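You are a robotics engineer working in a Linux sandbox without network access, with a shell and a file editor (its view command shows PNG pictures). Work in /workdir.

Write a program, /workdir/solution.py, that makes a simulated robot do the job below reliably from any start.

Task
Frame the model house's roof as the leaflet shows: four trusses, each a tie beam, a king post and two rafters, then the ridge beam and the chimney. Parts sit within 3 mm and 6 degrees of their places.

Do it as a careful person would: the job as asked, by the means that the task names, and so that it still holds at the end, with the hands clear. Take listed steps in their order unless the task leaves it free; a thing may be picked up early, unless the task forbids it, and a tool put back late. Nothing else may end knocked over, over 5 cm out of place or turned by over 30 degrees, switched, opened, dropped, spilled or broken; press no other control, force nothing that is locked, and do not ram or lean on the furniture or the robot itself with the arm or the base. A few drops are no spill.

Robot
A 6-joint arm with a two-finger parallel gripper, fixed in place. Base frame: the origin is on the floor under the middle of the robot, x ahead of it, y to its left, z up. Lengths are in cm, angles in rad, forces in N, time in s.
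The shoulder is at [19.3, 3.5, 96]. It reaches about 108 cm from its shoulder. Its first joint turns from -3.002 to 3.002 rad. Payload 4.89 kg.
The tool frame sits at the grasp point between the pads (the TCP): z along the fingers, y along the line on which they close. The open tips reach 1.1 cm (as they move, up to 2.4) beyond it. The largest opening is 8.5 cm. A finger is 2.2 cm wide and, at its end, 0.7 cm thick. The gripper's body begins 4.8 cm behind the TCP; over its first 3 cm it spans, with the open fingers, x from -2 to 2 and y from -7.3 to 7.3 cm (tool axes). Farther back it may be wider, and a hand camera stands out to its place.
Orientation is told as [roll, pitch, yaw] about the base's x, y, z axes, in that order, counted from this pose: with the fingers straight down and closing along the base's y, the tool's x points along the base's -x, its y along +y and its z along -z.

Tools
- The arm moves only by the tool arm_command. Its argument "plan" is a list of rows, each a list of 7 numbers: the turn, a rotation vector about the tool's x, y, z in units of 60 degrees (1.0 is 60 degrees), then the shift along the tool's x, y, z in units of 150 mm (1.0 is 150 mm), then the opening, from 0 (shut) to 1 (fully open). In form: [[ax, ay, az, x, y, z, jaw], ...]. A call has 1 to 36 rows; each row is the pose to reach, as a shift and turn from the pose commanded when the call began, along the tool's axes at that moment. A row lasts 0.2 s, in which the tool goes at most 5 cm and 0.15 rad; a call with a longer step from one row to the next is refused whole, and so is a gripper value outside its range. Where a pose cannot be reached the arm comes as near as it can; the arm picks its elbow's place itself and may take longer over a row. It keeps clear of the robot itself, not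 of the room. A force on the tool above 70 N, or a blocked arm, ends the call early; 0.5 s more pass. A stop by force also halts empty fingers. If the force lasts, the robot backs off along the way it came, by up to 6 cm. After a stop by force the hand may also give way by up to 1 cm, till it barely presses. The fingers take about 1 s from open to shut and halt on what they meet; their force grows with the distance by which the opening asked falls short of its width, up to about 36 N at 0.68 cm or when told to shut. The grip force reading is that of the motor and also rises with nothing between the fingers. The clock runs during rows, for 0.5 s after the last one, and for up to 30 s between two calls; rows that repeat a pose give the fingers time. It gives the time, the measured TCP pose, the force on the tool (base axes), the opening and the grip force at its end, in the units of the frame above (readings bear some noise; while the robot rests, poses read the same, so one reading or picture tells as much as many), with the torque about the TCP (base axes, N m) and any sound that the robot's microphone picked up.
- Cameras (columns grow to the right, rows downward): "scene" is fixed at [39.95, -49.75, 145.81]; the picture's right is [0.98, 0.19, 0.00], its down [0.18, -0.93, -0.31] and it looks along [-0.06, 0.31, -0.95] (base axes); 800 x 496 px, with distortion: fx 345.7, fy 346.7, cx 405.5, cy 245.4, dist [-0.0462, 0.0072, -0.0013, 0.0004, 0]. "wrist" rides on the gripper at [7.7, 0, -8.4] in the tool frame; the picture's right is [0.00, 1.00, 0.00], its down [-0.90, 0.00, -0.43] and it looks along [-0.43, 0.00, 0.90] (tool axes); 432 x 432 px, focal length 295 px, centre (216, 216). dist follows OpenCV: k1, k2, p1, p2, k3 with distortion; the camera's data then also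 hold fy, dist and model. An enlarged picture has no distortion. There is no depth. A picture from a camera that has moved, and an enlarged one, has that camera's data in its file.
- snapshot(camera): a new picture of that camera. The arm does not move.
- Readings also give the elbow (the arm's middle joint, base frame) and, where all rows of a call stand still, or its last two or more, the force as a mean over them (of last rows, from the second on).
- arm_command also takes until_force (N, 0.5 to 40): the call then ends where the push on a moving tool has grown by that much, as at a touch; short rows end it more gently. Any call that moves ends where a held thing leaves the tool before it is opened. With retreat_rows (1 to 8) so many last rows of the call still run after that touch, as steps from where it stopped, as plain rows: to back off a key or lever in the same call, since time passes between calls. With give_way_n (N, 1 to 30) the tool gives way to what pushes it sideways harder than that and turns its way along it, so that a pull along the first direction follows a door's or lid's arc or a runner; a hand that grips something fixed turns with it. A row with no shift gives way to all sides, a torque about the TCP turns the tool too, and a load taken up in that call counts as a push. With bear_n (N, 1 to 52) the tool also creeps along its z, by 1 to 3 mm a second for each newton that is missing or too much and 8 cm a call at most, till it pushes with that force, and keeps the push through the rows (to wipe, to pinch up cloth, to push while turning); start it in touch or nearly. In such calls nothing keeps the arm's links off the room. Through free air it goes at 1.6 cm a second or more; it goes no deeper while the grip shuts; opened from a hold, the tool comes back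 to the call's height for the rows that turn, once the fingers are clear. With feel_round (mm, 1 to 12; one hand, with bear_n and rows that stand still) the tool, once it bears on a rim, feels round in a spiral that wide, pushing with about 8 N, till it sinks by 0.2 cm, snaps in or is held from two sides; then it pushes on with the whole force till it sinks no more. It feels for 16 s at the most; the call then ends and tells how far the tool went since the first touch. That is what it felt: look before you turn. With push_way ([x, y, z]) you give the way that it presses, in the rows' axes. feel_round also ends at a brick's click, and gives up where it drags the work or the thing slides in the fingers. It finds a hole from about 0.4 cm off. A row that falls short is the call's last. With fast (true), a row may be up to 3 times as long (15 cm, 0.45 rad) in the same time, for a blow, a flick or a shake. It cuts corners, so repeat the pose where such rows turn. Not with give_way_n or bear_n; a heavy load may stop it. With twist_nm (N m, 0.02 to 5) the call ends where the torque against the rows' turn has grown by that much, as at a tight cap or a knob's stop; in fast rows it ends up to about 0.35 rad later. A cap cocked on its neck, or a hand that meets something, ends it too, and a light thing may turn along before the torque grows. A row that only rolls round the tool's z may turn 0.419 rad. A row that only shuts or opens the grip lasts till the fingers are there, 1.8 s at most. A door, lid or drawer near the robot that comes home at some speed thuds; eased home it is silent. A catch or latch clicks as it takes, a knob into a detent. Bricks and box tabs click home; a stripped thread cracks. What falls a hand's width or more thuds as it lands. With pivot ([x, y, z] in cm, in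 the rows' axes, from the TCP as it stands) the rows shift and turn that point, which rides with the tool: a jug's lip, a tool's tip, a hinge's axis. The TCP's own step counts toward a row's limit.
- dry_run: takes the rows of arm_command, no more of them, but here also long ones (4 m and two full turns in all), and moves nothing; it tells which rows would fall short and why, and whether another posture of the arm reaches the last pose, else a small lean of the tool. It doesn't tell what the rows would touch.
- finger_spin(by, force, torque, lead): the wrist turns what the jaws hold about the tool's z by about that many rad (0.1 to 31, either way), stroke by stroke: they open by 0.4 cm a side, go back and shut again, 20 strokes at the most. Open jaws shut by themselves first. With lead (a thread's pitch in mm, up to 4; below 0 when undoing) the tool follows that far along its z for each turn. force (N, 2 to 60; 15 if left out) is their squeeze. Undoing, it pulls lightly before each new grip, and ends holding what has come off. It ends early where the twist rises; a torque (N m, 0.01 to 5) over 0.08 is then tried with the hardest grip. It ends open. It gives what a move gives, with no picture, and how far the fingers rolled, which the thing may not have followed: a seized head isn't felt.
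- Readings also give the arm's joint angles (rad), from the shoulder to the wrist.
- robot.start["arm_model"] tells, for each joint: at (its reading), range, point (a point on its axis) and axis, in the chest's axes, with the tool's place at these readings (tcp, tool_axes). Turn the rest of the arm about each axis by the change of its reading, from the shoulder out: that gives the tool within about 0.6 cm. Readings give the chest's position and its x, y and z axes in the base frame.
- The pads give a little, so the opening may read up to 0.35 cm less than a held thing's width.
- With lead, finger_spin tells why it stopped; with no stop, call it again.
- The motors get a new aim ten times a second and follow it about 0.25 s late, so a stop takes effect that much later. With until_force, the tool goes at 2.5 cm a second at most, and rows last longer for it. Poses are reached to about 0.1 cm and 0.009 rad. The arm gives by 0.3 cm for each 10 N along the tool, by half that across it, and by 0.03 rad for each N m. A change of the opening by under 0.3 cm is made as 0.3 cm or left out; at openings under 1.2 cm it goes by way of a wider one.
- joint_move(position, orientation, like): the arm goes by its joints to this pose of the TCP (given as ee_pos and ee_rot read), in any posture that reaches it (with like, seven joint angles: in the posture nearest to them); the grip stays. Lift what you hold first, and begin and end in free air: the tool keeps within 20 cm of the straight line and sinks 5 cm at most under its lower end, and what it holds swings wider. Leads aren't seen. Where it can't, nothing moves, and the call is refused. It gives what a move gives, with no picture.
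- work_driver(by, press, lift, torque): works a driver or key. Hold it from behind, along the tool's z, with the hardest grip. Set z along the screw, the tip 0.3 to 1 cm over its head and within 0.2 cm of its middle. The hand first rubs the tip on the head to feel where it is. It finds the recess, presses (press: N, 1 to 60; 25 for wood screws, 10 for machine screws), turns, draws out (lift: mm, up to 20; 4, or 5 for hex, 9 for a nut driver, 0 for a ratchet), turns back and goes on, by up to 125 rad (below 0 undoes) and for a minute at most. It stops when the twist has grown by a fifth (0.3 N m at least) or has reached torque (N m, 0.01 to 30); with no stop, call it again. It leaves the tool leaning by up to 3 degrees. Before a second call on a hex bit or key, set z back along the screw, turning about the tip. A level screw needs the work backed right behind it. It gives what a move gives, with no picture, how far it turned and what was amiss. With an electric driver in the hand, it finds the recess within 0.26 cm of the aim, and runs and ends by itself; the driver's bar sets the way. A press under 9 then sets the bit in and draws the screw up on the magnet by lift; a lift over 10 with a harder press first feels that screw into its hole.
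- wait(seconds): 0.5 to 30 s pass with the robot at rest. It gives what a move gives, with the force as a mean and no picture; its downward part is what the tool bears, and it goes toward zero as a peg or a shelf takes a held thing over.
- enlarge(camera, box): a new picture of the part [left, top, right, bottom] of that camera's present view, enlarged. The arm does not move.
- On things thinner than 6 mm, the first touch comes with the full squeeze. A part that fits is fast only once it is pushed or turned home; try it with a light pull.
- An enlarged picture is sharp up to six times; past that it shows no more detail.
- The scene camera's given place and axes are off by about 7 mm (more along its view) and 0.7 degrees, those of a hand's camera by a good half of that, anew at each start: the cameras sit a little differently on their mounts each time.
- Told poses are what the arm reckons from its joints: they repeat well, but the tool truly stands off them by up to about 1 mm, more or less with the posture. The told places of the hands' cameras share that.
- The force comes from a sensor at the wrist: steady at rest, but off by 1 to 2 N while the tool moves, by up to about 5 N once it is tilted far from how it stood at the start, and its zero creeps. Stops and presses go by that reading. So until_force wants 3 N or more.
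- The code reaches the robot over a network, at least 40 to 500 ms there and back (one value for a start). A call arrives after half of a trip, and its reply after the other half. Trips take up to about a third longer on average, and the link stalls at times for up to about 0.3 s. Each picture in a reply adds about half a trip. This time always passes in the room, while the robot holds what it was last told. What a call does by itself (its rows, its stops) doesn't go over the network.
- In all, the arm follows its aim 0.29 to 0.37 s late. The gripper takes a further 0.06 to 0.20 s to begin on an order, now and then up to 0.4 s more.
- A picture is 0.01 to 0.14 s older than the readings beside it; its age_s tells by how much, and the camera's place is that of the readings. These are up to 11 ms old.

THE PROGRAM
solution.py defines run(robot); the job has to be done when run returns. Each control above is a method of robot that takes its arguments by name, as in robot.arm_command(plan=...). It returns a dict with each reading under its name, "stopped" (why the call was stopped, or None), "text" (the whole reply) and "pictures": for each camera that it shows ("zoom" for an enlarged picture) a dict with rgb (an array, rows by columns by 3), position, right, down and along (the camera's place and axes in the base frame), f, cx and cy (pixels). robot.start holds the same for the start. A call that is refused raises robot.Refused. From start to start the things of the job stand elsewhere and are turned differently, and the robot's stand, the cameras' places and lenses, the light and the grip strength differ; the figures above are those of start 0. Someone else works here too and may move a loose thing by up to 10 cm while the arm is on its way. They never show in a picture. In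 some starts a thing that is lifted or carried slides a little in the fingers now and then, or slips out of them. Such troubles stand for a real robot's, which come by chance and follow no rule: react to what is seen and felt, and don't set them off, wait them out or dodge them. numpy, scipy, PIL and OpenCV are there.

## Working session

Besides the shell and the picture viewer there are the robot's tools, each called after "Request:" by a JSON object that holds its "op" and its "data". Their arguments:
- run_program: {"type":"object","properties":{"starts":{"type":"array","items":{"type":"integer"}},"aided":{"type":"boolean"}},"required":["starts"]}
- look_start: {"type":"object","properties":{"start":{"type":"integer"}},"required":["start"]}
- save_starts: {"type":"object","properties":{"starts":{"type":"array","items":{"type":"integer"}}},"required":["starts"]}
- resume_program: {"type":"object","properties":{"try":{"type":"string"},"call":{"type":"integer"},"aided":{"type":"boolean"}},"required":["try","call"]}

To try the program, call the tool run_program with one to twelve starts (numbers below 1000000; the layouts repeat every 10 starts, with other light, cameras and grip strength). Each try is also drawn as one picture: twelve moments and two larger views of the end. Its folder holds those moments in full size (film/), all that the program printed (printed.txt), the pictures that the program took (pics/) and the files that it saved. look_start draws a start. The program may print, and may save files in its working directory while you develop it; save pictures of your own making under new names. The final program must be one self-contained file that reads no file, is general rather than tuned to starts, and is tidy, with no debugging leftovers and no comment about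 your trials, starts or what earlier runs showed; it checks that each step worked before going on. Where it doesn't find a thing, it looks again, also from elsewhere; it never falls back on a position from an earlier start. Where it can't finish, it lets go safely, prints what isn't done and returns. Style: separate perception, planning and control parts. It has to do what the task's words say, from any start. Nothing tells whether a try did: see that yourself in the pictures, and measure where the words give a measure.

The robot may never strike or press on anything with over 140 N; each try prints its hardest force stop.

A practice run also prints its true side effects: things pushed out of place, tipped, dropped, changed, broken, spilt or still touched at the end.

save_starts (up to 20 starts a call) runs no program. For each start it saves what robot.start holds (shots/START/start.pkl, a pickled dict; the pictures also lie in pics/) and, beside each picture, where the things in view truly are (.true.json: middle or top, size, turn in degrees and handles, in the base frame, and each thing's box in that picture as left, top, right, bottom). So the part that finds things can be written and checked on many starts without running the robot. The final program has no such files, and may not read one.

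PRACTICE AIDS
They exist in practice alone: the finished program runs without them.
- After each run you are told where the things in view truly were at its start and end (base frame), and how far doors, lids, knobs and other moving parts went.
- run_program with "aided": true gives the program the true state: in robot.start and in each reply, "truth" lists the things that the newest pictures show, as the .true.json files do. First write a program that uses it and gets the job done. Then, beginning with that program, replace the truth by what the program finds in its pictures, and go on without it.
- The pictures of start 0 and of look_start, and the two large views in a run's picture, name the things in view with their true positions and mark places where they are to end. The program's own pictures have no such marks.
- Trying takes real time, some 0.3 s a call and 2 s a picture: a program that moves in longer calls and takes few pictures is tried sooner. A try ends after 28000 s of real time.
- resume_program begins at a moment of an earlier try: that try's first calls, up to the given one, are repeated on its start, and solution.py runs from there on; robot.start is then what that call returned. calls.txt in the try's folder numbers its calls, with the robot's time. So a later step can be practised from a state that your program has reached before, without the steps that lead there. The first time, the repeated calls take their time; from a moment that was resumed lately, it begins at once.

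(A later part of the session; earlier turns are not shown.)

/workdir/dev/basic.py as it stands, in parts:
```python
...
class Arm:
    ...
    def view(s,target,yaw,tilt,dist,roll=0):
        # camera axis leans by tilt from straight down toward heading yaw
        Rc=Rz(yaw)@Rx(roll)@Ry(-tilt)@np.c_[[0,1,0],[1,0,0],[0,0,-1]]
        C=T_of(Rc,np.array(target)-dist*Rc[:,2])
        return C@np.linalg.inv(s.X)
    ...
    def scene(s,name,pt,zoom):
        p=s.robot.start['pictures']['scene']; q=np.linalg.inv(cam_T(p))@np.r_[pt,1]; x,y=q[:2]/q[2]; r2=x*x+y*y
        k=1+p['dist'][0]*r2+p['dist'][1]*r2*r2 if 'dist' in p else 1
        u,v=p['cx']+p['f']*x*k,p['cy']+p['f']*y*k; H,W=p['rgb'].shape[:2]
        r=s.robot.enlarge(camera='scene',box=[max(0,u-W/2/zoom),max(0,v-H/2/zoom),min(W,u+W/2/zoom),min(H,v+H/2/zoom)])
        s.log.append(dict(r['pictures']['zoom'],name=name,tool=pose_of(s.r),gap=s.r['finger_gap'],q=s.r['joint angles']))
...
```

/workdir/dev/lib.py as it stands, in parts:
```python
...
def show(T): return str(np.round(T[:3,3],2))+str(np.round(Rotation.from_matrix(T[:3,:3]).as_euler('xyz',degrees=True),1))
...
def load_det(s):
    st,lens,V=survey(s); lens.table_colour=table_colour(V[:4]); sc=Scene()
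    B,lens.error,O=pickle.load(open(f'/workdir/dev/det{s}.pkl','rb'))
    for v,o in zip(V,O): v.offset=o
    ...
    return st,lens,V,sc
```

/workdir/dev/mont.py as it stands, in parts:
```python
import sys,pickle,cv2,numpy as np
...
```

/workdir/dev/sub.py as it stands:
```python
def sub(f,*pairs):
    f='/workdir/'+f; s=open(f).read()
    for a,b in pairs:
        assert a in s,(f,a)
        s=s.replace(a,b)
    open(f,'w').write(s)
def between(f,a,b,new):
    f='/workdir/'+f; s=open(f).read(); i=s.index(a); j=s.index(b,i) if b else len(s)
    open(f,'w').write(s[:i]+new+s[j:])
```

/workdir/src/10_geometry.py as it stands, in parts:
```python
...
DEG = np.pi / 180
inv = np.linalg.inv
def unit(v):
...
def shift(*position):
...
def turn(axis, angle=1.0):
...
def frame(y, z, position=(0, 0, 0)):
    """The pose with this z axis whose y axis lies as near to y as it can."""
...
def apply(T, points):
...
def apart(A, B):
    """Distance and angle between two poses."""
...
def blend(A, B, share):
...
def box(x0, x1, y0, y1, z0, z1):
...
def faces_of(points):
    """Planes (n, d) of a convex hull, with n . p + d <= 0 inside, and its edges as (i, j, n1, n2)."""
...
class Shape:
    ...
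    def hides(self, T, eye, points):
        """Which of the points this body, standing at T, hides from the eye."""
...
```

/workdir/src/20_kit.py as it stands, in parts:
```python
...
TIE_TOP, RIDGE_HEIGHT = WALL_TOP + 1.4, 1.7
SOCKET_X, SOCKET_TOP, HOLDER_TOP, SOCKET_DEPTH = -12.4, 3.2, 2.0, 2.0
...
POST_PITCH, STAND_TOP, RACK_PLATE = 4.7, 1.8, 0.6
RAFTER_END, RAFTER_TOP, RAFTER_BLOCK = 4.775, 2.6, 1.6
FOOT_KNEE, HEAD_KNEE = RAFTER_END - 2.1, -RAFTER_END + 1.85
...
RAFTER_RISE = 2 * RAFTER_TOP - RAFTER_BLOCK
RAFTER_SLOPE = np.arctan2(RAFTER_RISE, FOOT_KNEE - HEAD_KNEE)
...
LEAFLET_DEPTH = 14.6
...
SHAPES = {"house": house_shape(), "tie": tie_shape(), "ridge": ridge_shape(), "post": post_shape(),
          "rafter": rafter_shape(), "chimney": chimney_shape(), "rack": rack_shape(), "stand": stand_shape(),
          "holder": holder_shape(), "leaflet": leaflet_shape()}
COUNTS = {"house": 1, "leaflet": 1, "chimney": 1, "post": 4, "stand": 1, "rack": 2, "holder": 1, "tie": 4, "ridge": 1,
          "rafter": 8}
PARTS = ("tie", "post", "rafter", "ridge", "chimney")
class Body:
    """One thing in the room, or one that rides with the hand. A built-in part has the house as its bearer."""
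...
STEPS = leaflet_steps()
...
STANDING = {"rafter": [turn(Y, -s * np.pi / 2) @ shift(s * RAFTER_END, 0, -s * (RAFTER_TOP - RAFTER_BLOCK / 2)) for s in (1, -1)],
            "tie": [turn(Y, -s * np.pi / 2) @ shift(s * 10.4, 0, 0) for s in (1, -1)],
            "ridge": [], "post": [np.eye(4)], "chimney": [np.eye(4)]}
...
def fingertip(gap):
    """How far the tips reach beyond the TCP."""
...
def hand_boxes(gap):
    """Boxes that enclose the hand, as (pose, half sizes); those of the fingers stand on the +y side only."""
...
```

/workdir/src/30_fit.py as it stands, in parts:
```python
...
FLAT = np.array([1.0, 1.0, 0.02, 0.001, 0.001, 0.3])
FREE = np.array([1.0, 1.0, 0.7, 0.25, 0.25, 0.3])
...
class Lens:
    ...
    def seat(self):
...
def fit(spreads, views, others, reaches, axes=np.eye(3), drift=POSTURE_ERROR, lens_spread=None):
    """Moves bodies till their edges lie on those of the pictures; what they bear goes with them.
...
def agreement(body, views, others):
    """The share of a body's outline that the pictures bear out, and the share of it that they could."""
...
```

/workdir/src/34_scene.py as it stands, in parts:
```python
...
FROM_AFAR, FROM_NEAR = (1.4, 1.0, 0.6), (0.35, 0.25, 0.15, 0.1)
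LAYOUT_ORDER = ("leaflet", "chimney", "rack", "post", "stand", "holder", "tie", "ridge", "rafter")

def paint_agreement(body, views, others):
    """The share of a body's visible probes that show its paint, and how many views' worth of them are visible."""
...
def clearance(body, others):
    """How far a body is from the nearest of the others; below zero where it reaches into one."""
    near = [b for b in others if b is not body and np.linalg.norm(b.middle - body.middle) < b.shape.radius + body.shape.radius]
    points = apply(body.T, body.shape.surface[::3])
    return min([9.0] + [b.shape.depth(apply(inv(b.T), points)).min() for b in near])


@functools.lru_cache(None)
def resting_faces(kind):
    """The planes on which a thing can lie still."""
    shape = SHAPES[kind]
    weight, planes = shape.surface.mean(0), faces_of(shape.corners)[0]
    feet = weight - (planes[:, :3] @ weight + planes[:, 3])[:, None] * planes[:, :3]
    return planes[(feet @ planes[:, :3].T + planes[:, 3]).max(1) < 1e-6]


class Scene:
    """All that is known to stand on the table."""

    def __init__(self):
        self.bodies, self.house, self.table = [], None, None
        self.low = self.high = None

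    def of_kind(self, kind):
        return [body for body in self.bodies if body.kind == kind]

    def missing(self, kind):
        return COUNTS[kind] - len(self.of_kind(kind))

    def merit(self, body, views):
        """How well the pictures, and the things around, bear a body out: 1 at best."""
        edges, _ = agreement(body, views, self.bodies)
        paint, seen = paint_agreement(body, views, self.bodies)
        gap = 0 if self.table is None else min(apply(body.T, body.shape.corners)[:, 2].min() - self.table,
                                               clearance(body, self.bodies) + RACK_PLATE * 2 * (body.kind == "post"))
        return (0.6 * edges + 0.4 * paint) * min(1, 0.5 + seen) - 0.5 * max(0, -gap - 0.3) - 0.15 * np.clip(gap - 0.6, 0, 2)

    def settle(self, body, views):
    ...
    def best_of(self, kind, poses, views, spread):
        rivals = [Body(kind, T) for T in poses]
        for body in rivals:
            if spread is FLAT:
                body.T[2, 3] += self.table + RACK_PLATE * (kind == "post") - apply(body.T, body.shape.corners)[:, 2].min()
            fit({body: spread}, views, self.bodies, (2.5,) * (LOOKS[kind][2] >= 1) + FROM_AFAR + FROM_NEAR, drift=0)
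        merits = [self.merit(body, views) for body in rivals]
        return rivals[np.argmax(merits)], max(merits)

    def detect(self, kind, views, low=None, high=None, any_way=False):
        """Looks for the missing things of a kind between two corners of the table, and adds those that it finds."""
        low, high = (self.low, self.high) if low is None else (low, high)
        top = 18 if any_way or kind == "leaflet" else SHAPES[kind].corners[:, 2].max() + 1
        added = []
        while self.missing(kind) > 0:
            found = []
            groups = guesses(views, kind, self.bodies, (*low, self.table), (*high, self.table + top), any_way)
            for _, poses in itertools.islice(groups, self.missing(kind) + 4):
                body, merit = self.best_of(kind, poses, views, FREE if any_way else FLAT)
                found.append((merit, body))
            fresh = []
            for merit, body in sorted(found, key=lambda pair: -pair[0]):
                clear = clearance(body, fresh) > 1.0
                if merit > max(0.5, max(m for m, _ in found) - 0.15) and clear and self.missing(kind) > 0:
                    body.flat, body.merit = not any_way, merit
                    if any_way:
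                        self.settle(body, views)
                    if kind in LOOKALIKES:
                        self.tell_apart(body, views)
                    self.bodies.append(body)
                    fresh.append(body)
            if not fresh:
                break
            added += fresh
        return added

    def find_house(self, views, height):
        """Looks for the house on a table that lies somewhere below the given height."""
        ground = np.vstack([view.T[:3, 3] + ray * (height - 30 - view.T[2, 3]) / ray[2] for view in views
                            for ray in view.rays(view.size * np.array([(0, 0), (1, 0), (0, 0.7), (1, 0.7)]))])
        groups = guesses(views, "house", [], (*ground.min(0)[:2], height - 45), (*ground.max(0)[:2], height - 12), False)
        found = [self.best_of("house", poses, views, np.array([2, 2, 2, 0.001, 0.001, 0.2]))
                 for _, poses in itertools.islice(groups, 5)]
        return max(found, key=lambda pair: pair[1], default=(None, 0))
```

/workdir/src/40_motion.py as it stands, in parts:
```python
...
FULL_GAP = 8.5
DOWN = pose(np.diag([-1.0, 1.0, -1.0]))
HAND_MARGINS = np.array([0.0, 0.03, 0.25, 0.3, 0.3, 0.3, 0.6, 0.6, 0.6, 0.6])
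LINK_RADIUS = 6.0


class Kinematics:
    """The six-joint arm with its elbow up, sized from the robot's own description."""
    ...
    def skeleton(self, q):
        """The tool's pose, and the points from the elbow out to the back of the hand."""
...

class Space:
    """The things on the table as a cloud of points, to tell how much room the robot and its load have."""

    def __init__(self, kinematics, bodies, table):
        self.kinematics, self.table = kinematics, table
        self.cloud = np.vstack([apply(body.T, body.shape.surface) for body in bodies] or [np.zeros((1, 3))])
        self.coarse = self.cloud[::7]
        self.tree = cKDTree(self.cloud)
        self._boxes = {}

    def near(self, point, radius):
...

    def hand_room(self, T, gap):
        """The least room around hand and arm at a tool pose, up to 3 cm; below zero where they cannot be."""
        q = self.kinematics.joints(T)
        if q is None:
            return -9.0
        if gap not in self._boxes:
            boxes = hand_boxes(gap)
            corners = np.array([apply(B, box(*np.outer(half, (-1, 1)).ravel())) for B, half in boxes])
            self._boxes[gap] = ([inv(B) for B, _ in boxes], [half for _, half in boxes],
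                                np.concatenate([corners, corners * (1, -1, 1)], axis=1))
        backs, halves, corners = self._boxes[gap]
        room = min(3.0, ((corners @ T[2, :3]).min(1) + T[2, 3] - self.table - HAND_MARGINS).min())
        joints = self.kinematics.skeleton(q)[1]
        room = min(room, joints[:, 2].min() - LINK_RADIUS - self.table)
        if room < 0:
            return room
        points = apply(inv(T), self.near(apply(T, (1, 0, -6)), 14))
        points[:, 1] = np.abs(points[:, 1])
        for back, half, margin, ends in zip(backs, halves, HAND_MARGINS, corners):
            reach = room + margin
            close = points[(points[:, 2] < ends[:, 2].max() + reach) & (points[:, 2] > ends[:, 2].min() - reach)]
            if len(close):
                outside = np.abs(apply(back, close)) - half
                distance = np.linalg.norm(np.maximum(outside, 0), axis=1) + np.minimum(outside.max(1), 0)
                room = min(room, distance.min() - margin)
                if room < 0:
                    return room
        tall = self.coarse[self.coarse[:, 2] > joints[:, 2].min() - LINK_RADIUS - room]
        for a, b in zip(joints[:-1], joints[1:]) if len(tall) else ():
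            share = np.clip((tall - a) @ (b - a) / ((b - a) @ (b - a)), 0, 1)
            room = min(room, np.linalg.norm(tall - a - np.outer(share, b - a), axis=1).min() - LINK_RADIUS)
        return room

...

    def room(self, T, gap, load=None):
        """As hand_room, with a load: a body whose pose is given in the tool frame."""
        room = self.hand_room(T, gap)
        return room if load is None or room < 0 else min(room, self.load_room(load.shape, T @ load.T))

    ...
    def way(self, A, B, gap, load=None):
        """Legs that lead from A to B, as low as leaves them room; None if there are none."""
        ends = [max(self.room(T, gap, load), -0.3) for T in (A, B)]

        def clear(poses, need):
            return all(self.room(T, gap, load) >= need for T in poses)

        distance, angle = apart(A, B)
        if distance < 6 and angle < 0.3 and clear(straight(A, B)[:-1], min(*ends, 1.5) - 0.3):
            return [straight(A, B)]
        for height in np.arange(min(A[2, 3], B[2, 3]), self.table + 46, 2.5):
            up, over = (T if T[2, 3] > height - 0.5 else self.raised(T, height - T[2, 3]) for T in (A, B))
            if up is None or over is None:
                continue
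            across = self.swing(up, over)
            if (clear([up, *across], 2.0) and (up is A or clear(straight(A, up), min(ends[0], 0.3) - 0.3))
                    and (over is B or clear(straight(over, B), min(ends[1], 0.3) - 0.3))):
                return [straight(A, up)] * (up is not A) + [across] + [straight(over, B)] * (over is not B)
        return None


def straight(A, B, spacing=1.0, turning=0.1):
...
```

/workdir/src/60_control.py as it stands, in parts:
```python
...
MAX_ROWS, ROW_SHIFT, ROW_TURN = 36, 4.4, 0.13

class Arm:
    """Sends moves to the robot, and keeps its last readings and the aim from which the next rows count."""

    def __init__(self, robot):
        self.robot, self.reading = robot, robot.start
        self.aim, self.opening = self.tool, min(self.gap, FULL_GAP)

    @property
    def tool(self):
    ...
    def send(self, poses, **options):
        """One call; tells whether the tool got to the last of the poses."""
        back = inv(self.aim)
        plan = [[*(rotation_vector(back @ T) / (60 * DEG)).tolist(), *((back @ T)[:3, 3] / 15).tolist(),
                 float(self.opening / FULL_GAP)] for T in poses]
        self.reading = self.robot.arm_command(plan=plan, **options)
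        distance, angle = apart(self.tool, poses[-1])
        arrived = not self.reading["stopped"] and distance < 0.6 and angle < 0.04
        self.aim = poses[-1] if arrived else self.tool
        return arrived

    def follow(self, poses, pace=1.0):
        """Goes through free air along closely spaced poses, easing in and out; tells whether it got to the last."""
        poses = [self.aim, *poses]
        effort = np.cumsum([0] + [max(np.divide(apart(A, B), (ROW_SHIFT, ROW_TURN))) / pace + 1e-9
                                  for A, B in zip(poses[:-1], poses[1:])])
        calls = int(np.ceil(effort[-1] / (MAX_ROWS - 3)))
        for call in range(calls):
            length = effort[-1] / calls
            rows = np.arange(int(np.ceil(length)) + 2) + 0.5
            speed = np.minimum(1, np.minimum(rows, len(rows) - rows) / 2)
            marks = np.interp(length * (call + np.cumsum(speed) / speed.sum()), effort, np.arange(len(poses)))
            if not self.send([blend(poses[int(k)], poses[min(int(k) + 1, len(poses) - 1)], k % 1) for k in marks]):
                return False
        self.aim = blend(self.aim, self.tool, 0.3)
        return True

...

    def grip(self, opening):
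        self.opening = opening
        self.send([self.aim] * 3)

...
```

```bash
cd /workdir; python3 - <<'E'
exec(open('/workdir/dev/sub.py').read())
sub('src/34_scene.py',
('''LAYOUT_ORDER = (''','''BORNE_OUT, CERTAIN = 0.52, 0.7
NUDGED = np.array([0.15, 0.15, 0.15, 0.03, 0.03, 0.03])
PLAY = np.array([0.05, 0.05, 0.03, 0.008, 0.008, 0.015])
DRAGGED = np.array([0.15, 0.15, 0.02, 0.0005, 0.0005, 0.01])
GRIPPED = np.array([0.1, 0.05, 0.06, 0.005, 0.012, 0.005])
SLID = np.array([1.0, 0.05, 0.6, 0.005, 0.25, 0.005])
LAYOUT_ORDER = ('''),
('''def resting_faces(kind):
    """The planes on which a thing can lie still."""
    shape = SHAPES[kind]
    weight, planes = shape.surface.mean(0), faces_of(shape.corners)[0]
    feet = weight - (planes[:, :3] @ weight + planes[:, 3])[:, None] * planes[:, :3]
    return planes[(feet @ planes[:, :3].T + planes[:, 3]).max(1) < 1e-6]
''','''def resting_faces(kind, slope=0.0):
    """The planes on which a thing can lie still, even on such a slope."""
    shape = SHAPES[kind]
    weight, planes = shape.surface.mean(0), faces_of(shape.corners)[0]
    heights = -(planes[:, :3] @ weight + planes[:, 3])
    cosines = planes[:, :3] @ planes[:, :3].T
    steepest = cosines + slope * np.sqrt(np.maximum(1 - cosines ** 2, 0))
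    return planes[(heights[:, None] * steepest <= heights + 1e-6).all(1)]
'''),
('''    """All that is known to stand on the table."""

    def __init__(self):
        self.bodies, self.house, self.table = [], None, None
        self.low = self.high = None
''','''    """All that is known to stand on the table, and the load: a body whose pose is given in the tool frame."""

    def __init__(self):
        self.bodies, self.lost, self.built = [], [], {}
        self.house = self.table = self.ground = self.load = None
'''),
("return COUNTS[kind] - len(self.of_kind(kind))\n",'''return COUNTS[kind] - len(self.of_kind(kind)) - (self.load is not None and self.load.kind == kind)

    def open_places(self):
        """What is left of the leaflet's first unfinished step."""
        return next(filter(None, ([place for place in step if place not in self.built] for step in STEPS)), [])

    def remove(self, body):
        self.bodies.remove(body)
        self.built = {place: part for place, part in self.built.items() if part is not body}

    def lose(self, body):
        """A thing is not where it was. Its old place stays barred till it is found."""
        self.remove(body)
        self.lost.append(body)

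    def enter(self, part, places):
        """Counts a part as built in if it sits in one of the places."""
        self.built = {place: body for place, body in self.built.items() if body is not part}
        part.bearer = None
        for place in places:
            for T in place.poses if place.kind == part.kind else ():
                seated = Body(part.kind, self.house.T @ T)
                if np.linalg.norm(seated.middle - part.middle) < 0.3 and apart(seated.T, part.T)[1] < 5 * DEG:
                    part.T, part.bearer, self.built[place] = part.T @ inv(T) @ place.T, self.house, part

    def play(self, place):
        """How far the parts that bear a place have it shifted and turned, in the house's frame."""
        if not place.joints:
            return np.eye(4)
        points = np.array([point for point, _ in place.joints])
        moved = np.array([apply(inv(self.house.T) @ self.built[below].T @ inv(below.T), point) if below else point
                          for point, below in place.joints]) - points
        middle, arms = points.mean(0), (points - points.mean(0)) * (1, 1, 0)
        yaw = np.cross(arms, moved)[:, 2].sum() / ((arms ** 2).sum() + 1e-9)
        return shift(middle + moved.mean(0) * (1, 1, 0)) @ turn(Z, yaw) @ shift(-middle)
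'''),
('''    def detect(self, kind, views, low=None, high=None, any_way=False):
        """Looks for the missing things of a kind between two corners of the table, and adds those that it finds."""
        low, high = (self.low, self.high) if low is None else (low, high)
''','''    def detect(self, kind, views, low, high, any_way):
        """Looks for the missing things of a kind between two corners of the table, and adds those that it finds."""
'''),
("if merit > max(0.5, max(m","if merit > max(BORNE_OUT, max(m"),
('''            added += fresh
        return added
''','''            added += fresh
        self.lost = [body for body in self.lost if self.missing(body.kind) > 0]
        return added

    def confirm(self, body, views):
        """Refits a body to fresh views, from farther off if need be; tells whether they bear it out."""
        before, found = body.T, []
        for spread, reaches in ((FLAT, FROM_NEAR), (FLAT, FROM_AFAR + FROM_NEAR)) if body.flat else (
                (NUDGED, FROM_NEAR), (FREE, FROM_AFAR + FROM_NEAR)):
            trial = Body(body.kind, before)
            others = [b for b in self.bodies if b is not body]
            fit({trial: spread}, views, others, reaches, drift=0)
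            found.append((self.merit(trial, views, others), trial.T))
            if found[0][0] > CERTAIN:
                break
        body.merit, T = max(found, key=lambda pair: pair[0])
        if body.merit > BORNE_OUT:
            for carried in [body] + [b for b in self.bodies if b.bearer is body]:
                carried.T = T @ inv(before) @ carried.T
        return body.merit > BORNE_OUT

    def review(self, views):
        """Follows up the loose things that fresh views do not show where they were."""
        for body in [b for b in self.bodies if not b.bearer and b is not self.house]:
            paint, seen = paint_agreement(body, views, self.bodies)
            if seen > 0.7 and paint < 0.4 and not self.confirm(body, views):
                self.lose(body)

    def track_house(self, views):
        """Refits the house, and each built-in part within its play."""
        if self.merit(self.house, views, self.bodies) < BORNE_OUT:
            self.confirm(self.house, views)
        for place, part in self.built.items():
            part.T = self.house.T @ place.T
        fit({self.house: DRAGGED, **dict.fromkeys(self.built.values(), PLAY)}, views, self.bodies, FROM_NEAR)

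    def track_load(self, view):
        """Refits the load, which may have slid between the pads; tells whether the picture bears it out."""
        rider, found = view.riders[-1], []
        slides = [shift(x, 0, z) @ turn(Y, angle) for angle in (0, -0.15, 0.15, -0.3, 0.3, -0.5, 0.5)
                  for x, z in ((0, 0), (-0.6, 0), (0.6, 0), (0, 0.6))]
        for number, slide in enumerate([np.eye(4)] + slides):
            rider.T = view.tool @ shift(0, 0, 1.5) @ slide @ shift(0, 0, -1.5) @ self.load.T
            fit({rider: SLID if number else GRIPPED}, [view], self.bodies, (0.45, 0.45)[:2 * number] + FROM_NEAR,
                view.tool[:3, :3])
            found.append((agreement(rider, [view], self.bodies)[0] + 0.05 * (number == 0), rider.T))
            if number and max(share for share, _ in found) > CERTAIN:
                break
        self.load.merit, rider.T = max(found, key=lambda pair: pair[0])
        self.load.T = inv(view.tool) @ rider.T
        return self.load.merit > 0.4
'''),
('''    def merit(self, body, views):''','''    def merit(self, body, views, others):'''),
('''        edges, _ = agreement(body, views, self.bodies)
        paint, seen = paint_agreement(body, views, self.bodies)
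        gap = 0 if self.table is None else min(apply(body.T, body.shape.corners)[:, 2].min() - self.table,
                                               clearance(body, self.bodies) + RACK_PLATE * 2 * (body.kind == "post"))
        return (0.6 * edges + 0.4 * paint) * min(1, 0.5 + seen) - 0.5 * max(0, -gap - 0.3) - 0.15 * np.clip(gap - 0.6, 0, 2)
''','''        edges, _ = agreement(body, views, others)
        paint, seen = paint_agreement(body, views, others)
        merit = (0.6 * edges + 0.4 * paint) * min(1, 0.5 + seen)
        if body.kind not in PARTS:
            return merit
        height, gap = apply(body.T, body.shape.corners)[:, 2].min() - self.table, clearance(body, others)
        return merit - 0.5 * max(0, -min(height, gap + 0.1) - 0.3) - 0.15 * np.clip(min(height, gap) - 0.6, 0, 2)
'''),
("merits = [self.merit(body, views) for","merits = [self.merit(body, views, self.bodies) for"),
('''    points = apply(body.T, body.shape.surface[::3])
    return min([9.0] + [b.shape.depth(apply(inv(b.T), points)).min() for b in near])''',
'''    points = apply(body.T, body.shape.surface[::3])
    gaps = [(b.shape.depth(apply(inv(b.T), points)).min(), b.kind in ("stand", "holder", "house")) for b in near]
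    return min([9.0] + [max(gap, -0.3) if has_sockets else gap for gap, has_sockets in gaps])'''),
)
sub('src/40_motion.py',
('''        self.kinematics, self.table = kinematics, table
''','''        self.kinematics, self.table = kinematics, table
        self.wall = next((inv(body.T)[0] - (0, 0, 0, LEAFLET_DEPTH + 1) for body in bodies if body.kind == "leaflet"), None)
'''),
("        self._boxes = {}\n",""))
between('src/40_motion.py','    def hand_room','    def room(','''    def hand_room(self, T, gap):
        """The least room around hand and arm at a tool pose, up to 3 cm; below zero where they cannot be."""
        q = self.kinematics.joints(T)
        if q is None:
            return -9.0
        corners, joints = apply(T, hand_hull(gap)), self.kinematics.skeleton(q)[1]
        room = min(3.0, corners[:, 2].min() - self.table, joints[:, 2].min() - LINK_RADIUS - self.table,
                   np.hypot(*(np.vstack([joints[3:], corners]) - self.kinematics.base).T[:2]).min() - 16)
        if self.wall is not None:
            room = min(room, -(corners @ self.wall[:3]).max() - self.wall[3], -(joints @ self.wall[:3]).max() - self.wall[3] - LINK_RADIUS)
        if room >= 0:
            room = hand_distance(apply(inv(T), self.near(apply(T, (1, 0, -6)), 14)), gap, room)
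        tall = self.coarse[self.coarse[:, 2] > joints[:, 2].min() - LINK_RADIUS - room]
        for a, b in zip(joints[:-1], joints[1:]) if len(tall) and room >= 0 else ():
            share = np.clip((tall - a) @ (b - a) / ((b - a) @ (b - a)), 0, 1)
            room = min(room, np.linalg.norm(tall - a - np.outer(share, b - a), axis=1).min() - LINK_RADIUS)
        return room

    def least_room(self, poses, gap):
        room = 3.0
        for T in poses:
            room = min(room, self.hand_room(T, gap)) if room >= 0 else room
        return room

    def load_room(self, shape, T, above=-np.inf):
        """The least room around a part at a pose, up to 3 cm, towards all that reaches above a height."""
        room = min(3.0, apply(T, shape.corners)[:, 2].min() - self.table) if above < self.table else 3.0
        points = self.near(apply(T, shape.centre), shape.radius + 3)
        points = points[points[:, 2] > above]
        return min(room, shape.depth(apply(inv(T), points)).min()) if len(points) else room

''')
sub('src/40_motion.py',
('''class Space:''','''@functools.lru_cache(None)
def hand_solids(gap):
    """The hand's boxes as (inverse pose, half sizes, corners with their margin)."""
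    return [(inv(B), half, apply(B, box(*np.outer(half + margin, (-1, 1)).ravel())))
            for (B, half), margin in zip(hand_boxes(gap), HAND_MARGINS)]


@functools.lru_cache(None)
def hand_hull(gap):
    corners = np.vstack([corners * (1, side, 1) for _, _, corners in hand_solids(gap) for side in (1, -1)])
    return corners[ConvexHull(corners).vertices]


def hand_distance(points, gap, room=3.0):
    """How far the nearest of some points, given in the tool frame, is from the hand, if that is less than the room."""
    points = np.column_stack([points[:, 0], np.abs(points[:, 1]), points[:, 2]])
    for (back, half, corners), margin in zip(hand_solids(gap), HAND_MARGINS):
        close = points[(points[:, 2] < corners[:, 2].max() + room) & (points[:, 2] > corners[:, 2].min() - room)]
        if len(close) and room >= 0:
            outside = np.abs(apply(back, close)) - half
            distance = np.linalg.norm(np.maximum(outside, 0), axis=1) + np.minimum(outside.max(1), 0)
            room = min(room, distance.min() - margin)
    return room


class Space:'''),
('''        for height in np.arange(min(A[2, 3], B[2, 3]), self.table + 46, 2.5):''',
'''        lowest = self.table + (17 if distance > 15 else 8)
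        for height in np.arange(max(min(A[2, 3], B[2, 3]), lowest), self.table + 46, 2.5):'''),
("LINK_RADIUS = 6.0\n","LINK_RADIUS = 6.0\n"),
("\n# ====","\n\n# ===="))
s=open('/workdir/src/40_motion.py').read().replace("\n\n\n# ====","\n\n# ====",1).replace("ways\n\n# ==","ways\n# ==");open('/workdir/src/40_motion.py','w').write("\n\n"+s.lstrip("\n"))
between('src/60_control.py','    def follow','    def grip','''    def follow(self, legs):
        """Goes through free air along legs of closely spaced poses; tells whether it got to the end."""
        calls, start = [[]], self.aim
        for leg in legs:
            for rows in eased([start, *leg]):
                calls += [[]] * (len(calls[-1]) + len(rows) > MAX_ROWS)
                calls[-1] = calls[-1] + rows
            start = leg[-1]
        return all(self.send(rows) for rows in calls)

    def feel(self, T, force=4.0, step=0.5):
        """Goes straight to T in short rows until something resists; tells whether it got there."""
        poses = straight(self.aim, T, step, 0.04)
        return all(self.send(poses[k:k + MAX_ROWS], until_force=force) for k in range(0, len(poses), MAX_ROWS))

    def press(self, slowly, depth, force):
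        """Pushes straight down, at first slowly, and gives way sideways to what guides the load."""
        drops = np.r_[np.arange(0.14, min(slowly, depth), 0.14), np.arange(slowly, depth - 0.1, 0.25), depth]
        self.send([shift(0, 0, -drop) @ self.aim for drop in drops], until_force=force, give_way_n=3.0)
        self.lose_aim()

    def feel_round(self):
        """Bears down on a rim and feels round for the hole."""
        self.send([self.aim] * 2, bear_n=8.0, feel_round=3.0, push_way=(-self.aim[2, :3]).tolist())
        self.lose_aim()

''')
sub('src/60_control.py',
('''class Arm:''','''def eased(poses):
    """Rows along closely spaced poses that ease in and out, in as many runs as their number calls for."""
    effort = np.cumsum([0] + [max(np.divide(apart(A, B), (ROW_SHIFT, ROW_TURN))) + 1e-9 for A, B in zip(poses[:-1], poses[1:])])
    runs = int(np.ceil(effort[-1] / (MAX_ROWS - 3)))
    length = effort[-1] / runs
    rows = np.arange(int(np.ceil(length)) + 2) + 0.5
    speed = np.minimum(1, np.minimum(rows, len(rows) - rows) / 2)
    for run in range(runs):
        marks = np.interp(length * (run + np.cumsum(speed) / speed.sum()), effort, np.arange(len(poses)))
        yield [blend(poses[int(k)], poses[min(int(k) + 1, len(poses) - 1)], k % 1) for k in marks]


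class Arm:'''),
('''        self.aim, self.opening = self.tool, min(self.gap, FULL_GAP)
''','''        self.aim, self.doubt, self.opening = self.tool, 0.5, min(self.gap, FULL_GAP)
'''),
('''        arrived = not self.reading["stopped"] and distance < 0.6 and angle < 0.04
        self.aim = poses[-1] if arrived else self.tool
        return arrived
''','''        if self.reading["stopped"] or distance > 0.6 or angle > 0.04:
            self.lose_aim()
            return False
        if apart(self.aim, poses[-1])[0] > 0.5:
            self.aim, self.doubt = blend(poses[-1], self.tool, self.doubt), max(0.2, self.doubt / (1 + self.doubt))
        else:
            self.aim = poses[-1]
        return True

    def lose_aim(self):
        """After a stop the aim is only known to be near the tool; the next moves tell it better."""
        self.aim, self.doubt = self.tool, 0.9
'''))
E
cat > src/50_plan.py <<'E'


# ======================================================================================================
# Planning: grasps, and routes by which a part gets to its place
# ======================================================================================================

HOVER, LIFT, HOP_COST = 6.5, 3.0, 2.0
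PLAYS = (1.6, 0.8)
BAR = unit((FOOT_KNEE - HEAD_KNEE, 0, -RAFTER_RISE))
BAR_MIDDLE, BAR_DEPTH = np.array([(FOOT_KNEE + HEAD_KNEE) / 2, 0, 0]), RAFTER_BLOCK * np.cos(RAFTER_SLOPE)
BLOCK_MIDDLES = [(s * (RAFTER_END - 1), 0, -s * (RAFTER_TOP - RAFTER_BLOCK / 2)) for s in (1, -1)]
# Where the pads can take a part: (point, closing direction, width).
GRIPS = {"tie": [((x, 0, 0), axis, 1.4) for x in (-7.5, -4.5, -1.7, 1.7, 4.5, 7.5) for axis in (Y, Z)],
         "ridge": [((x, 0, 0), axis, width) for x in (-6, -2, 2, 6) for axis, width in ((Y, 1.5), (Z, RIDGE_HEIGHT))],
         "post": [((0, 0, 7.6), X, 1.48), ((0, 0, 7.6), Y, 1.4), ((0, 0, 4.5), Y, 1.4)],
         "chimney": [((0, 0, z), axis, width) for z in (6, 8, 10) for axis, width in ((X, 2.76), (Y, 3.56))]
         + [((0, 0, 12.2), X, 3.2), ((0, 0, 12.2), Y, 4.0)],
         "rafter": [(BAR_MIDDLE + along * BAR, axis, width) for along in (-1.6, 0, 1.6)
                    for axis, width in ((Y, 1.4), (np.cross(BAR, Y), BAR_DEPTH))]
         + [(middle, axis, width) for middle in BLOCK_MIDDLES for axis, width in ((Y, 1.4), (Z, RAFTER_BLOCK))]}


class Grasp:
    """The tool's pose in a part's frame, the width between the pads, and what speaks against it."""

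    def __init__(self, T, width, cost=0.0):
        self.T, self.width, self.cost = T, width, cost
        self.hull = apply(T, hand_hull(round(width + PLAYS[1], 2)))


@functools.lru_cache(None)
def grasps_of(kind):
    """All grasps that have enough of a part between the pads and leave the rest of it clear of the hand."""
    shape, found = SHAPES[kind], []
    pad = np.array([(x, 0, -z) for x in np.arange(-1, 1.1, 0.2) for z in np.arange(0.1, 3.8, 0.2)])
    for (point, closing, width), side in itertools.product(GRIPS[kind], (1, -1)):
        across = frame(side * closing, unit(np.cross(closing, Y if abs(closing[1]) < 0.5 else X)), point)
        width = round(width, 2)
        for angle, depth in itertools.product(np.arange(0, 360, 15), (2.0, 1.2, 0.5, 0.2, -0.05, -0.4, -0.9)):
            tips = across @ turn(Y, angle * DEG) @ shift(0, 0, depth)
            held = pad[np.all([shape.depth(apply(tips, pad + s * (width / 2 - 0.03) * Y)) < 0 for s in (1, -1)], axis=0)]
            area, T = 0.04 * len(held), tips @ shift(0, 0, -fingertip(width))
            if area < 1.05:
                continue
            points = apply(inv(T), shape.surface)
            if hand_distance(points, round(width + 0.3, 2), 1) < 0 or any(
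                    hand_distance(points + back * Z, round(width + PLAYS[1], 2), 1) < 0 for back in (1.5, 3, 4.5)):
                continue
            lever = np.linalg.norm(apply(tips, held.mean(0)) - shape.centre)
            unseen = (points[:, 0] - 7.7 - 0.15 * (points[:, 2] + 8.4)).max() > 0
            found.append(Grasp(T, width, 1.6 / min(area, 4.5) + 0.1 * lever + 0.3 * unseen + 0.3 * max(0, -held[:, 2].mean() - 1.5)))
    return found


class Station:
    """A pose in which a part can rest, in its support's frame; the part sits in the support by the depth."""

    def __init__(self, local, support=None, depth=0.0, cost=0.0, place=None):
        self.local, self.support, self.depth, self.cost, self.place = local, support, depth, cost, place

    @property
    def T(self):
        return self.local if self.support is None else self.support.T @ self.local


class Hop:
    """One carry: the grasp, the openings for taking and for leaving the part, and where it goes."""

    def __init__(self, grasp, to_take, to_leave, station):
        self.grasp, self.to_take, self.to_leave, self.station = grasp, to_take, to_leave, station


class Planner:
    """Chooses viewpoints, grasps and resting places from what the scene holds."""

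    def __init__(self, kinematics, lens, scene):
        self.kinematics, self.lens, self.scene = kinematics, lens, scene
        self.failed = []

    def space(self, without=None):
        bodies = [body for body in self.scene.bodies + self.scene.lost if body is not without]
        return Space(self.kinematics, bodies, self.scene.table)

    def overhead(self, bearing, outward, sideways, height):
        """A pose with the fingers down and the camera looking away from the robot."""
        position = apply(shift(*self.kinematics.base[:2], 0) @ turn(Z, bearing), (outward, sideways, height))
        return shift(position) @ turn(Z, self.kinematics.bearing(position)) @ DOWN

    def viewpoints(self, points, count, distance, start, gap, subject=None, taken=()):
        """Tool poses that show some points from different sides, in the upper half of the picture."""
        middle, space = points.mean(0), self.space()
        blockers = [body for body in self.scene.bodies if body is not subject]
        sight = self.lens.seat[:3, :3] @ unit((0, -0.27, 1))
        bearing, options = self.kinematics.bearing(middle), []
        for tilt, around in [(0, 0), *itertools.product((20, 38), range(0, 360, 45))]:
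            way = apply(turn(Z, bearing + around * DEG) @ turn(Y, tilt * DEG), Z)
            eye = middle + distance * way
            shown = 1 - np.any([body.shape.hides(body.T, eye, points) for body in blockers], axis=0).mean()
            for yaw in (0, -70, 70):
                level = turn(Z, bearing + yaw * DEG) @ DOWN
                axis = np.cross(level[:3, :3] @ sight, -way)
                turned = turn(unit(axis), np.arcsin(np.linalg.norm(axis))) @ level
                T = shift(eye - apply(turned, self.lens.seat[:3, 3])) @ turned
                if shown > 0.3 and space.room(T, gap, self.scene.load) > 2.5:
                    options.append((T, way, shown))
        chosen, ways = [], [unit(view.T[:3, 3] - middle) for view in taken]

        def worth(option):
            T, way, shown = option
            novelty = min([np.linalg.norm(way - other) for other in ways] + [0.8]) if ways else way[2] - 0.2
            return shown ** 2 * novelty - 0.06 * apart(T, ([start] + chosen)[-1])[1]

        while options and len(chosen) < count:
            T, way, _ = max(options, key=worth)
            chosen, ways = chosen + [T], ways + [way]
        return chosen

    def sockets(self, kind, space):
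        """The ways in which a part can be stood in an empty square socket."""
        floors = [(holder, shift(0, 0, HOLDER_TOP - SOCKET_DEPTH), 0.0) for holder in self.scene.of_kind("holder")]
        floors.append((self.scene.house, shift(SOCKET_X, 0, SOCKET_TOP - SOCKET_DEPTH), 2.0))
        for (support, floor, cost), quarter, standing in itertools.product(floors, range(4), STANDING[kind]):
            station = Station(floor @ turn(Z, quarter * np.pi / 2) @ standing, support, SOCKET_DEPTH, cost)
            rim = (support.T @ floor)[2, 3] + SOCKET_DEPTH
            if all(space.load_room(SHAPES[kind], shift(0, 0, rise) @ station.T, rim + 0.2) > 0.6 for rise in (0, 2, 4)):
                yield station

    def free_spots(self, space, count=3):
        """Points on the table, well within reach, that are farthest from all things."""
        low, high = self.scene.ground.min_bound, self.scene.ground.max_bound
        grid = np.array(list(itertools.product(np.arange(low[0], high[0], 1.5), np.arange(low[1], high[1], 1.5))))
        inside = -(grid @ self.scene.ground.equations[:, :2].T + self.scene.ground.equations[:, 2]).max(1)
        reach = np.linalg.norm(grid - self.kinematics.base[:2], axis=1)
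        room = np.minimum(cKDTree(space.coarse[:, :2]).query(grid)[0], inside + 2) - 0.2 * np.maximum(np.abs(reach - 65) - 15, 0)
        for _ in range(count):
            spot = grid[room.argmax()]
            room[np.linalg.norm(grid - spot, axis=1) < 10] = -np.inf
            yield spot

    def lying_places(self, kind, space):
        """The ways in which a part can be laid on a free stretch of the table."""
        shape = SHAPES[kind]
        for spot, face, eighth in itertools.product(self.free_spots(space), resting_faces(kind, 0.2), range(8)):
            turned = turn(Z, eighth * np.pi / 4) @ inv(frame(np.cross(face[:3], (1, 2, 3)), -face[:3])) @ shift(-shape.centre)
            T = shift(*spot, self.scene.table - apply(turned, shape.corners)[:, 2].min()) @ turned
            if space.load_room(shape, T, self.scene.table) > 1.5:
                yield Station(T, cost=1.0)

    def estimate(self, station, grasps):
        """For each grasp, what speaks against it at a station as far as can be told without looking at the room."""
        T = station.T
        tools, lowest = T @ grasps["T"], (grasps["hull"] @ T[2, :3]).min(1) + T[2, 3]
        lean = np.arccos(np.clip(-tools[:, 2, 2], -1, 1))
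        cost = 0.8 * lean ** 2 + 0.8 * np.maximum(-tools[:, 2, 0], 0) * (1 + (station.support is not None))
        for tool in self.failed:
            cost += 1.5 * ((np.linalg.norm(tools[:, :3, 3] - tool[:3, 3], axis=1) < 2.0)
                           & (np.abs(tools[:, :3, 1] @ tool[:3, 1]) > 0.9) & (tools[:, :3, 2] @ tool[:3, 2] > 0.9))
        return np.where((lean < 80 * DEG) & (lowest > self.scene.table + 0.16), cost, np.inf)

    def rate(self, space, station, grasp):
        """What the lack of room costs at a station, and the opening with which the hand comes or goes."""
        T, best = station.T @ grasp.T, (np.inf, None)
        if space.hand_room(T, round(grasp.width + PLAYS[1], 2)) < 0.04:
            return best
        carrying = space.least_room([shift(0, 0, rise) @ T for rise in (1.0, 2.2, station.depth + LIFT)], grasp.width)
        for play in PLAYS if carrying > 0.1 else ():
            gap = round(grasp.width + play, 2)
            room = min(carrying, play / 2, space.least_room(
                [shift(0, 0, 0.3) @ T] + [T @ shift(0, 0, -back) for back in (1.2, 2.6, 4.5)], gap))
            if room > 0.05 and space.hand_room(T @ shift(0, 0, -HOVER), gap) > 0.7:
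                best = min(best, (0.4 / (room + 0.1), gap))
            if room >= 0.5:
                break
        return best

    def route(self, part, places, held=None, by_table=False):
        """The cheapest hops that take a part to one of the places, and their cost.

        The part rests in the scene, or it is held by the given grasp. The room at a station is only looked
        into once a route would lead through it.
        """
        space = self.space(part)
        goals = [Station(T, self.scene.house, place.depth, 0.0, place) for place in places for T in place.poses]
        stations = [Station(part.T), *goals, *self.sockets(part.kind, space),
                    *(self.lying_places(part.kind, space) if by_table else ())]
        grasps = grasps_of(part.kind) + [held] * (held is not None)
        arrays = {"T": np.array([grasp.T for grasp in grasps]), "hull": grasp_hulls(grasps)}
        plain = np.array([self.estimate(station, arrays) for station in stations])
        cost, opening = plain + 0.55, np.full(plain.shape, np.nan)
        if held is not None:
            cost[0], cost[0, -1], opening[0] = np.inf, 0.0, 0.0
        fees, tolls = np.array([grasp.cost for grasp in grasps]) + HOP_COST, np.array([station.cost for station in stations])
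        is_goal = np.array([station.place is not None for station in stations])
        for _ in range(1500):
            value = np.where(is_goal, 0.0, np.inf)
            for _ in range(4):
                arriving = cost + value[:, None]
                arriving[0] = np.inf
                leaving = cost + arriving.min(0) + fees
                value = np.where(is_goal, 0.0, leaving.min(1) + tolls)
            if not np.isfinite(value[0]):
                break
            here, hops, settled = 0, [], True
            while not is_goal[here] and settled:
                ranked = [g for g in np.argsort(leaving[here])[:8] if np.isfinite(leaving[here, g])]
                g, there = ranked[0], arriving[:, ranked[0]].argmin()
                settled = not np.isnan(opening[[here, there], g]).any()
                for k in () if settled else ranked:
                    for s in (here, arriving[:, k].argmin()):
                        if np.isnan(opening[s, k]) and np.isfinite(cost[here, k]):
                            lack, gap = self.rate(space, stations[s], grasps[k])
                            cost[s, k], opening[s, k] = plain[s, k] + lack, gap or 0.0
                hops.append(Hop(grasps[g], opening[here, g], opening[there, g], stations[there]))
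                here = there
            if settled:
                return hops, value[0]
        return None, np.inf

    def is_covered(self, part):
        others = [body for body in self.scene.bodies if body.kind in PARTS and body is not part]
        space = Space(self.kinematics, others, self.scene.table)
        return any(space.load_room(part.shape, shift(0, 0, rise) @ part.T) < -0.25 for rise in (0.8, 1.8, 3.0))


def grasp_hulls(grasps):
    size = max(len(grasp.hull) for grasp in grasps)
    return np.array([np.resize(grasp.hull, (size, 3)) for grasp in grasps])
E
cat > dev/t.py <<'E'
exec(open('/workdir/dev/lib.py').read())
for k in PARTS:
    t0=time.time(); g=grasps_of(k); print(k,len(g),round(time.time()-t0,1),len(resting_faces(k)),len(resting_faces(k,.2)))
for s in eval(sys.argv[1]):
    st,lens,V,sc=load_det(s); kin=Kinematics(st); pl=Planner(kin,lens,sc)
    sc.house.T[2,3]-=.18; sc.table-=.18
    for b in sc.bodies[1:]:
        if b.flat: b.T[2,3]-=.18
    sc.ground=ConvexHull(np.vstack([apply(b.T,b.shape.corners)[:,:2] for b in sc.bodies if b.kind!='leaflet']))
    print('start',s); T0=time.time()
    while sc.open_places():
        P=sc.open_places(); C=[b for b in sc.of_kind(P[0].kind) if not b.bearer]
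        if not C: print('  none',P[0].kind); sc.built[P[0]]=None; continue
        t0=time.time(); R=[pl.route(b,P[:1]) for b in C]
        i=int(np.argmin([r[1]+5*pl.is_covered(b) for r,b in zip(R,C)]))
        if R[i][0] is None: R=[pl.route(b,P[:1],by_table=True) for b in C]; i=int(np.argmin([r[1] for r in R]))
        b=C[i]; txt=''; T=b.T
        for h in R[i][0] or []:
            txt+=f" w{h.grasp.width} {np.degrees(np.arccos(-(T@h.grasp.T)[2,2])):.0f}>{np.degrees(np.arccos(-(h.station.T@h.grasp.T)[2,2])):.0f} {h.station.support.kind if h.station.support else 'table'};"; T=h.station.T
        print('  ',P[0].kind,np.round([r[1] for r in R],1),txt,f'{time.time()-t0:.1f}s')
        b.T=sc.house.T@P[0].T; sc.enter(b,P)
E
export OMP_NUM_THREADS=1 OPENBLAS_NUM_THREADS=1; time python3 dev/t.py "[12,13]"
```

```text
tie 2072 2.8 6 4
post 656 0.9 10 6
rafter 1634 2.0 4 4
ridge 1310 2.2 6 4
chimney 1248 2.6 6 5
start 12
   tie [4.  4.  4.6 4. ]  w1.4 0>0 house; 0.7s
   tie [4.  5.3 4. ]  w1.4 0>0 house; 0.6s
   tie [5.3 4. ]  w1.4 0>0 house; 0.4s
   tie [5.3]  w1.4 0>0 house; 0.2s
   post [3.7 3.7 3.7 3.7]  w1.4 0>0 house; 0.8s
   post [3.5 3.7 3.7]  w1.4 0>0 house; 0.6s
   post [3.7 3.7]  w1.48 0>0 house; 0.3s
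   post [3.5]  w1.4 0>0 house; 0.1s
   rafter [ 3.4  3.4 15.1  6.8 14.  14.  14.3 15.7]  w1.4 2>0 house; 8.3s
   rafter [ 3.4 15.6 12.8 14.2 14.1 18.5 16.1]  w1.4 1>0 house; 15.8s
   rafter [15.8 13.4 14.4 14.3 19.1 16.3]  w1.6 25>60 holder; w1.4 60>30 house; 16.5s
   rafter [15.1 14.4 14.4 14.4 16.3]  w1.35 15>77 house; w1.35 54>68 house; 8.1s
   rafter [19.  17.6 18.6 19.5]  w1.35 15>77 house; w1.4 15>15 holder; w1.4 60>30 house; 19.6s
   rafter [19.3 18.6 20.1]  w1.35 15>77 house; w1.4 0>0 holder; w1.4 60>30 house; 15.5s
   rafter [19.3 20.1]  w1.6 15>75 house; w1.4 0>0 holder; w1.4 60>30 house; 11.0s
   rafter [20.1]  w1.35 11>77 house; w1.4 15>15 holder; w1.4 60>30 house; 3.8s
   ridge [4.]  w1.5 0>0 house; 0.2s
   chimney [4.7]  w3.2 0>0 house; 0.2s
start 13
   tie [3.9 4.  4.  4. ]  w1.4 0>0 house; 0.7s
   tie [4. 4. 4.]  w1.4 0>0 house; 0.6s
   tie [4.1 4. ]  w1.4 0>0 house; 0.3s
   tie [4.1]  w1.4 0>0 house; 0.2s
   post [3.7 3.7 3.7 3.7]  w1.48 0>0 house; 0.6s
   post [3.7 3.5 3.7]  w1.4 0>0 house; 0.5s
   post [3.7 3.7]  w1.4 0>0 house; 0.3s
   post [3.5]  w1.4 0>0 house; 0.1s
   rafter [13.3  3.4  3.9  inf 15.4 18.1 11.6 15.8]  w1.4 1>0 house; 8.3s
   rafter [16.3  3.9  inf 15.4 18.1 11.6 20.8]  w1.4 5>30 house; 14.4s
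   rafter [14.6  inf 15.3 16.4 11.6 19.2]  w1.6 30>60 holder; w1.4 30>60 house; 7.9s
   rafter [14.6  inf 15.3 16.4 19.2]  w1.6 26>60 house; w1.4 75>15 house; 7.5s
   rafter [ inf 14.9 16.4 14.5]  w1.6 14>75 house; w1.35 65>74 house; 2.3s
   rafter [ inf 15.1 16.4]  w1.6 15>75 house; w1.4 15>75 house; 1.0s
   rafter [ inf 15.1]  w1.6 15>75 house; w1.4 15>75 house; 0.6s
   rafter [inf]  0.3s
   ridge [4.2]  w1.5 0>0 house; 0.3s
   chimney [5.]  w3.2 15>15 house; 0.1s
real	2m40.607s
user	2m39.909s
sys	0m0.131s
```

```bash
cd /workdir; cat >> dev/lib.py <<'E'
def load_old(s):
    st,lens,V,sc=load_det(s); kin=Kinematics(st); pl=Planner(kin,lens,sc)
    sc.house.T[2,3]-=.18; sc.table-=.18
    for b in sc.bodies[1:]:
        if b.flat: b.T[2,3]-=.18
    sc.ground=ConvexHull(np.vstack([apply(b.T,b.shape.corners)[:,:2] for b in sc.bodies if b.kind!='leaflet']))
    return st,lens,V,sc,kin,pl
E
cat > dev/t2.py <<'E'
exec(open('/workdir/dev/lib.py').read())
st,lens,V,sc,kin,pl=load_old(12)
b=min(sc.of_kind('rafter'),key=lambda b:np.linalg.norm(b.middle-(26,51.2,74.7)))
G=grasps_of('rafter'); A={"T": np.array([g.T for g in G]), "hull": grasp_hulls(G)}; sp=pl.space(b)
S=Station(b.T); e=pl.estimate(S,A); ok=[i for i in np.flatnonzero(np.isfinite(e)) if np.isfinite(pl.rate(sp,S,G[i])[0])]
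print(len(np.flatnonzero(np.isfinite(e))),len(ok))
from collections import Counter
print(Counter((G[i].width,round(np.degrees(np.arccos(-(b.T@G[i].T)[2,2])))) for i in ok))
for s in pl.sockets('rafter',sp):
    e2=pl.estimate(s,A); c=[(round(e2[i]+e[i]+G[i].cost+pl.rate(sp,s,G[i])[0],1),G[i].width,round(np.degrees(np.arccos(-(s.T@G[i].T)[2,2])))) for i in ok if np.isfinite(e2[i])]
    print(s.support.kind,show(s.T),len(c),sorted(c)[:3])
E
python3 dev/t2.py
```

```text
38 36
Counter({(np.float64(1.35), 15): 12, (np.float64(1.35), 0): 12, (1.6, 0): 8, (1.6, 15): 4})
holder [28.34 78.76 78.75][-134.7  -90.   -89.9] 1 [(np.float64(inf), np.float64(1.35), 77)]
holder [28.34 78.76 78.75][-45.3  90.   90.1] 3 [(np.float64(inf), np.float64(1.35), 77), (np.float64(inf), 1.6, 75), (np.float64(inf), 1.6, 75)]
holder [28.35 76.21 78.75][-44.7 -90.  -89.9] 1 [(np.float64(inf), np.float64(1.35), 77)]
holder [28.35 76.21 78.75][-135.3   90.    90.1] 3 [(np.float64(inf), np.float64(1.35), 77), (np.float64(inf), 1.6, 75), (np.float64(inf), 1.6, 75)]
holder [30.9  76.23 78.75][ 45.3 -90.  -89.9] 1 [(np.float64(inf), np.float64(1.35), 77)]
holder [30.9  76.23 78.75][134.7  90.   90.1] 3 [(np.float64(inf), np.float64(1.35), 77), (np.float64(inf), 1.6, 75), (np.float64(inf), 1.6, 75)]
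holder [30.88 78.78 78.75][135.3 -90.  -89.9] 1 [(np.float64(inf), np.float64(1.35), 77)]
holder [30.88 78.78 78.75][44.7 90.  90.1] 3 [(np.float64(inf), np.float64(1.35), 77), (np.float64(inf), 1.6, 75), (np.float64(inf), 1.6, 75)]
house [37.75 39.29 79.94][ -52.3  -89.8 -171.6] 2 [(np.float64(inf), np.float64(1.35), 78), (np.float64(inf), np.float64(1.35), 78)]
house [37.75 39.29 79.94][-127.7   89.8    8.4] 4 [(np.float64(inf), np.float64(1.35), 78), (np.float64(inf), np.float64(1.35), 78), (np.float64(inf), 1.6, 75)]
house [37.8  36.75 79.94][  37.7  -89.8 -171.6] 2 [(np.float64(3.4), np.float64(1.35), 77), (np.float64(inf), np.float64(1.35), 77)]
house [37.8  36.75 79.94][142.3  89.8   8.4] 4 [(np.float64(3.4), np.float64(1.35), 77), (np.float64(3.8), 1.6, 75), (np.float64(5.1), 1.6, 75)]
house [40.35 36.8  79.95][ 127.7  -89.8 -171.6] 2 [(np.float64(inf), np.float64(1.35), 77), (np.float64(inf), np.float64(1.35), 77)]
house [40.35 36.8  79.95][52.3 89.8  8.4] 4 [(np.float64(inf), np.float64(1.35), 77), (np.float64(inf), np.float64(1.35), 77), (np.float64(inf), 1.6, 75)]
```

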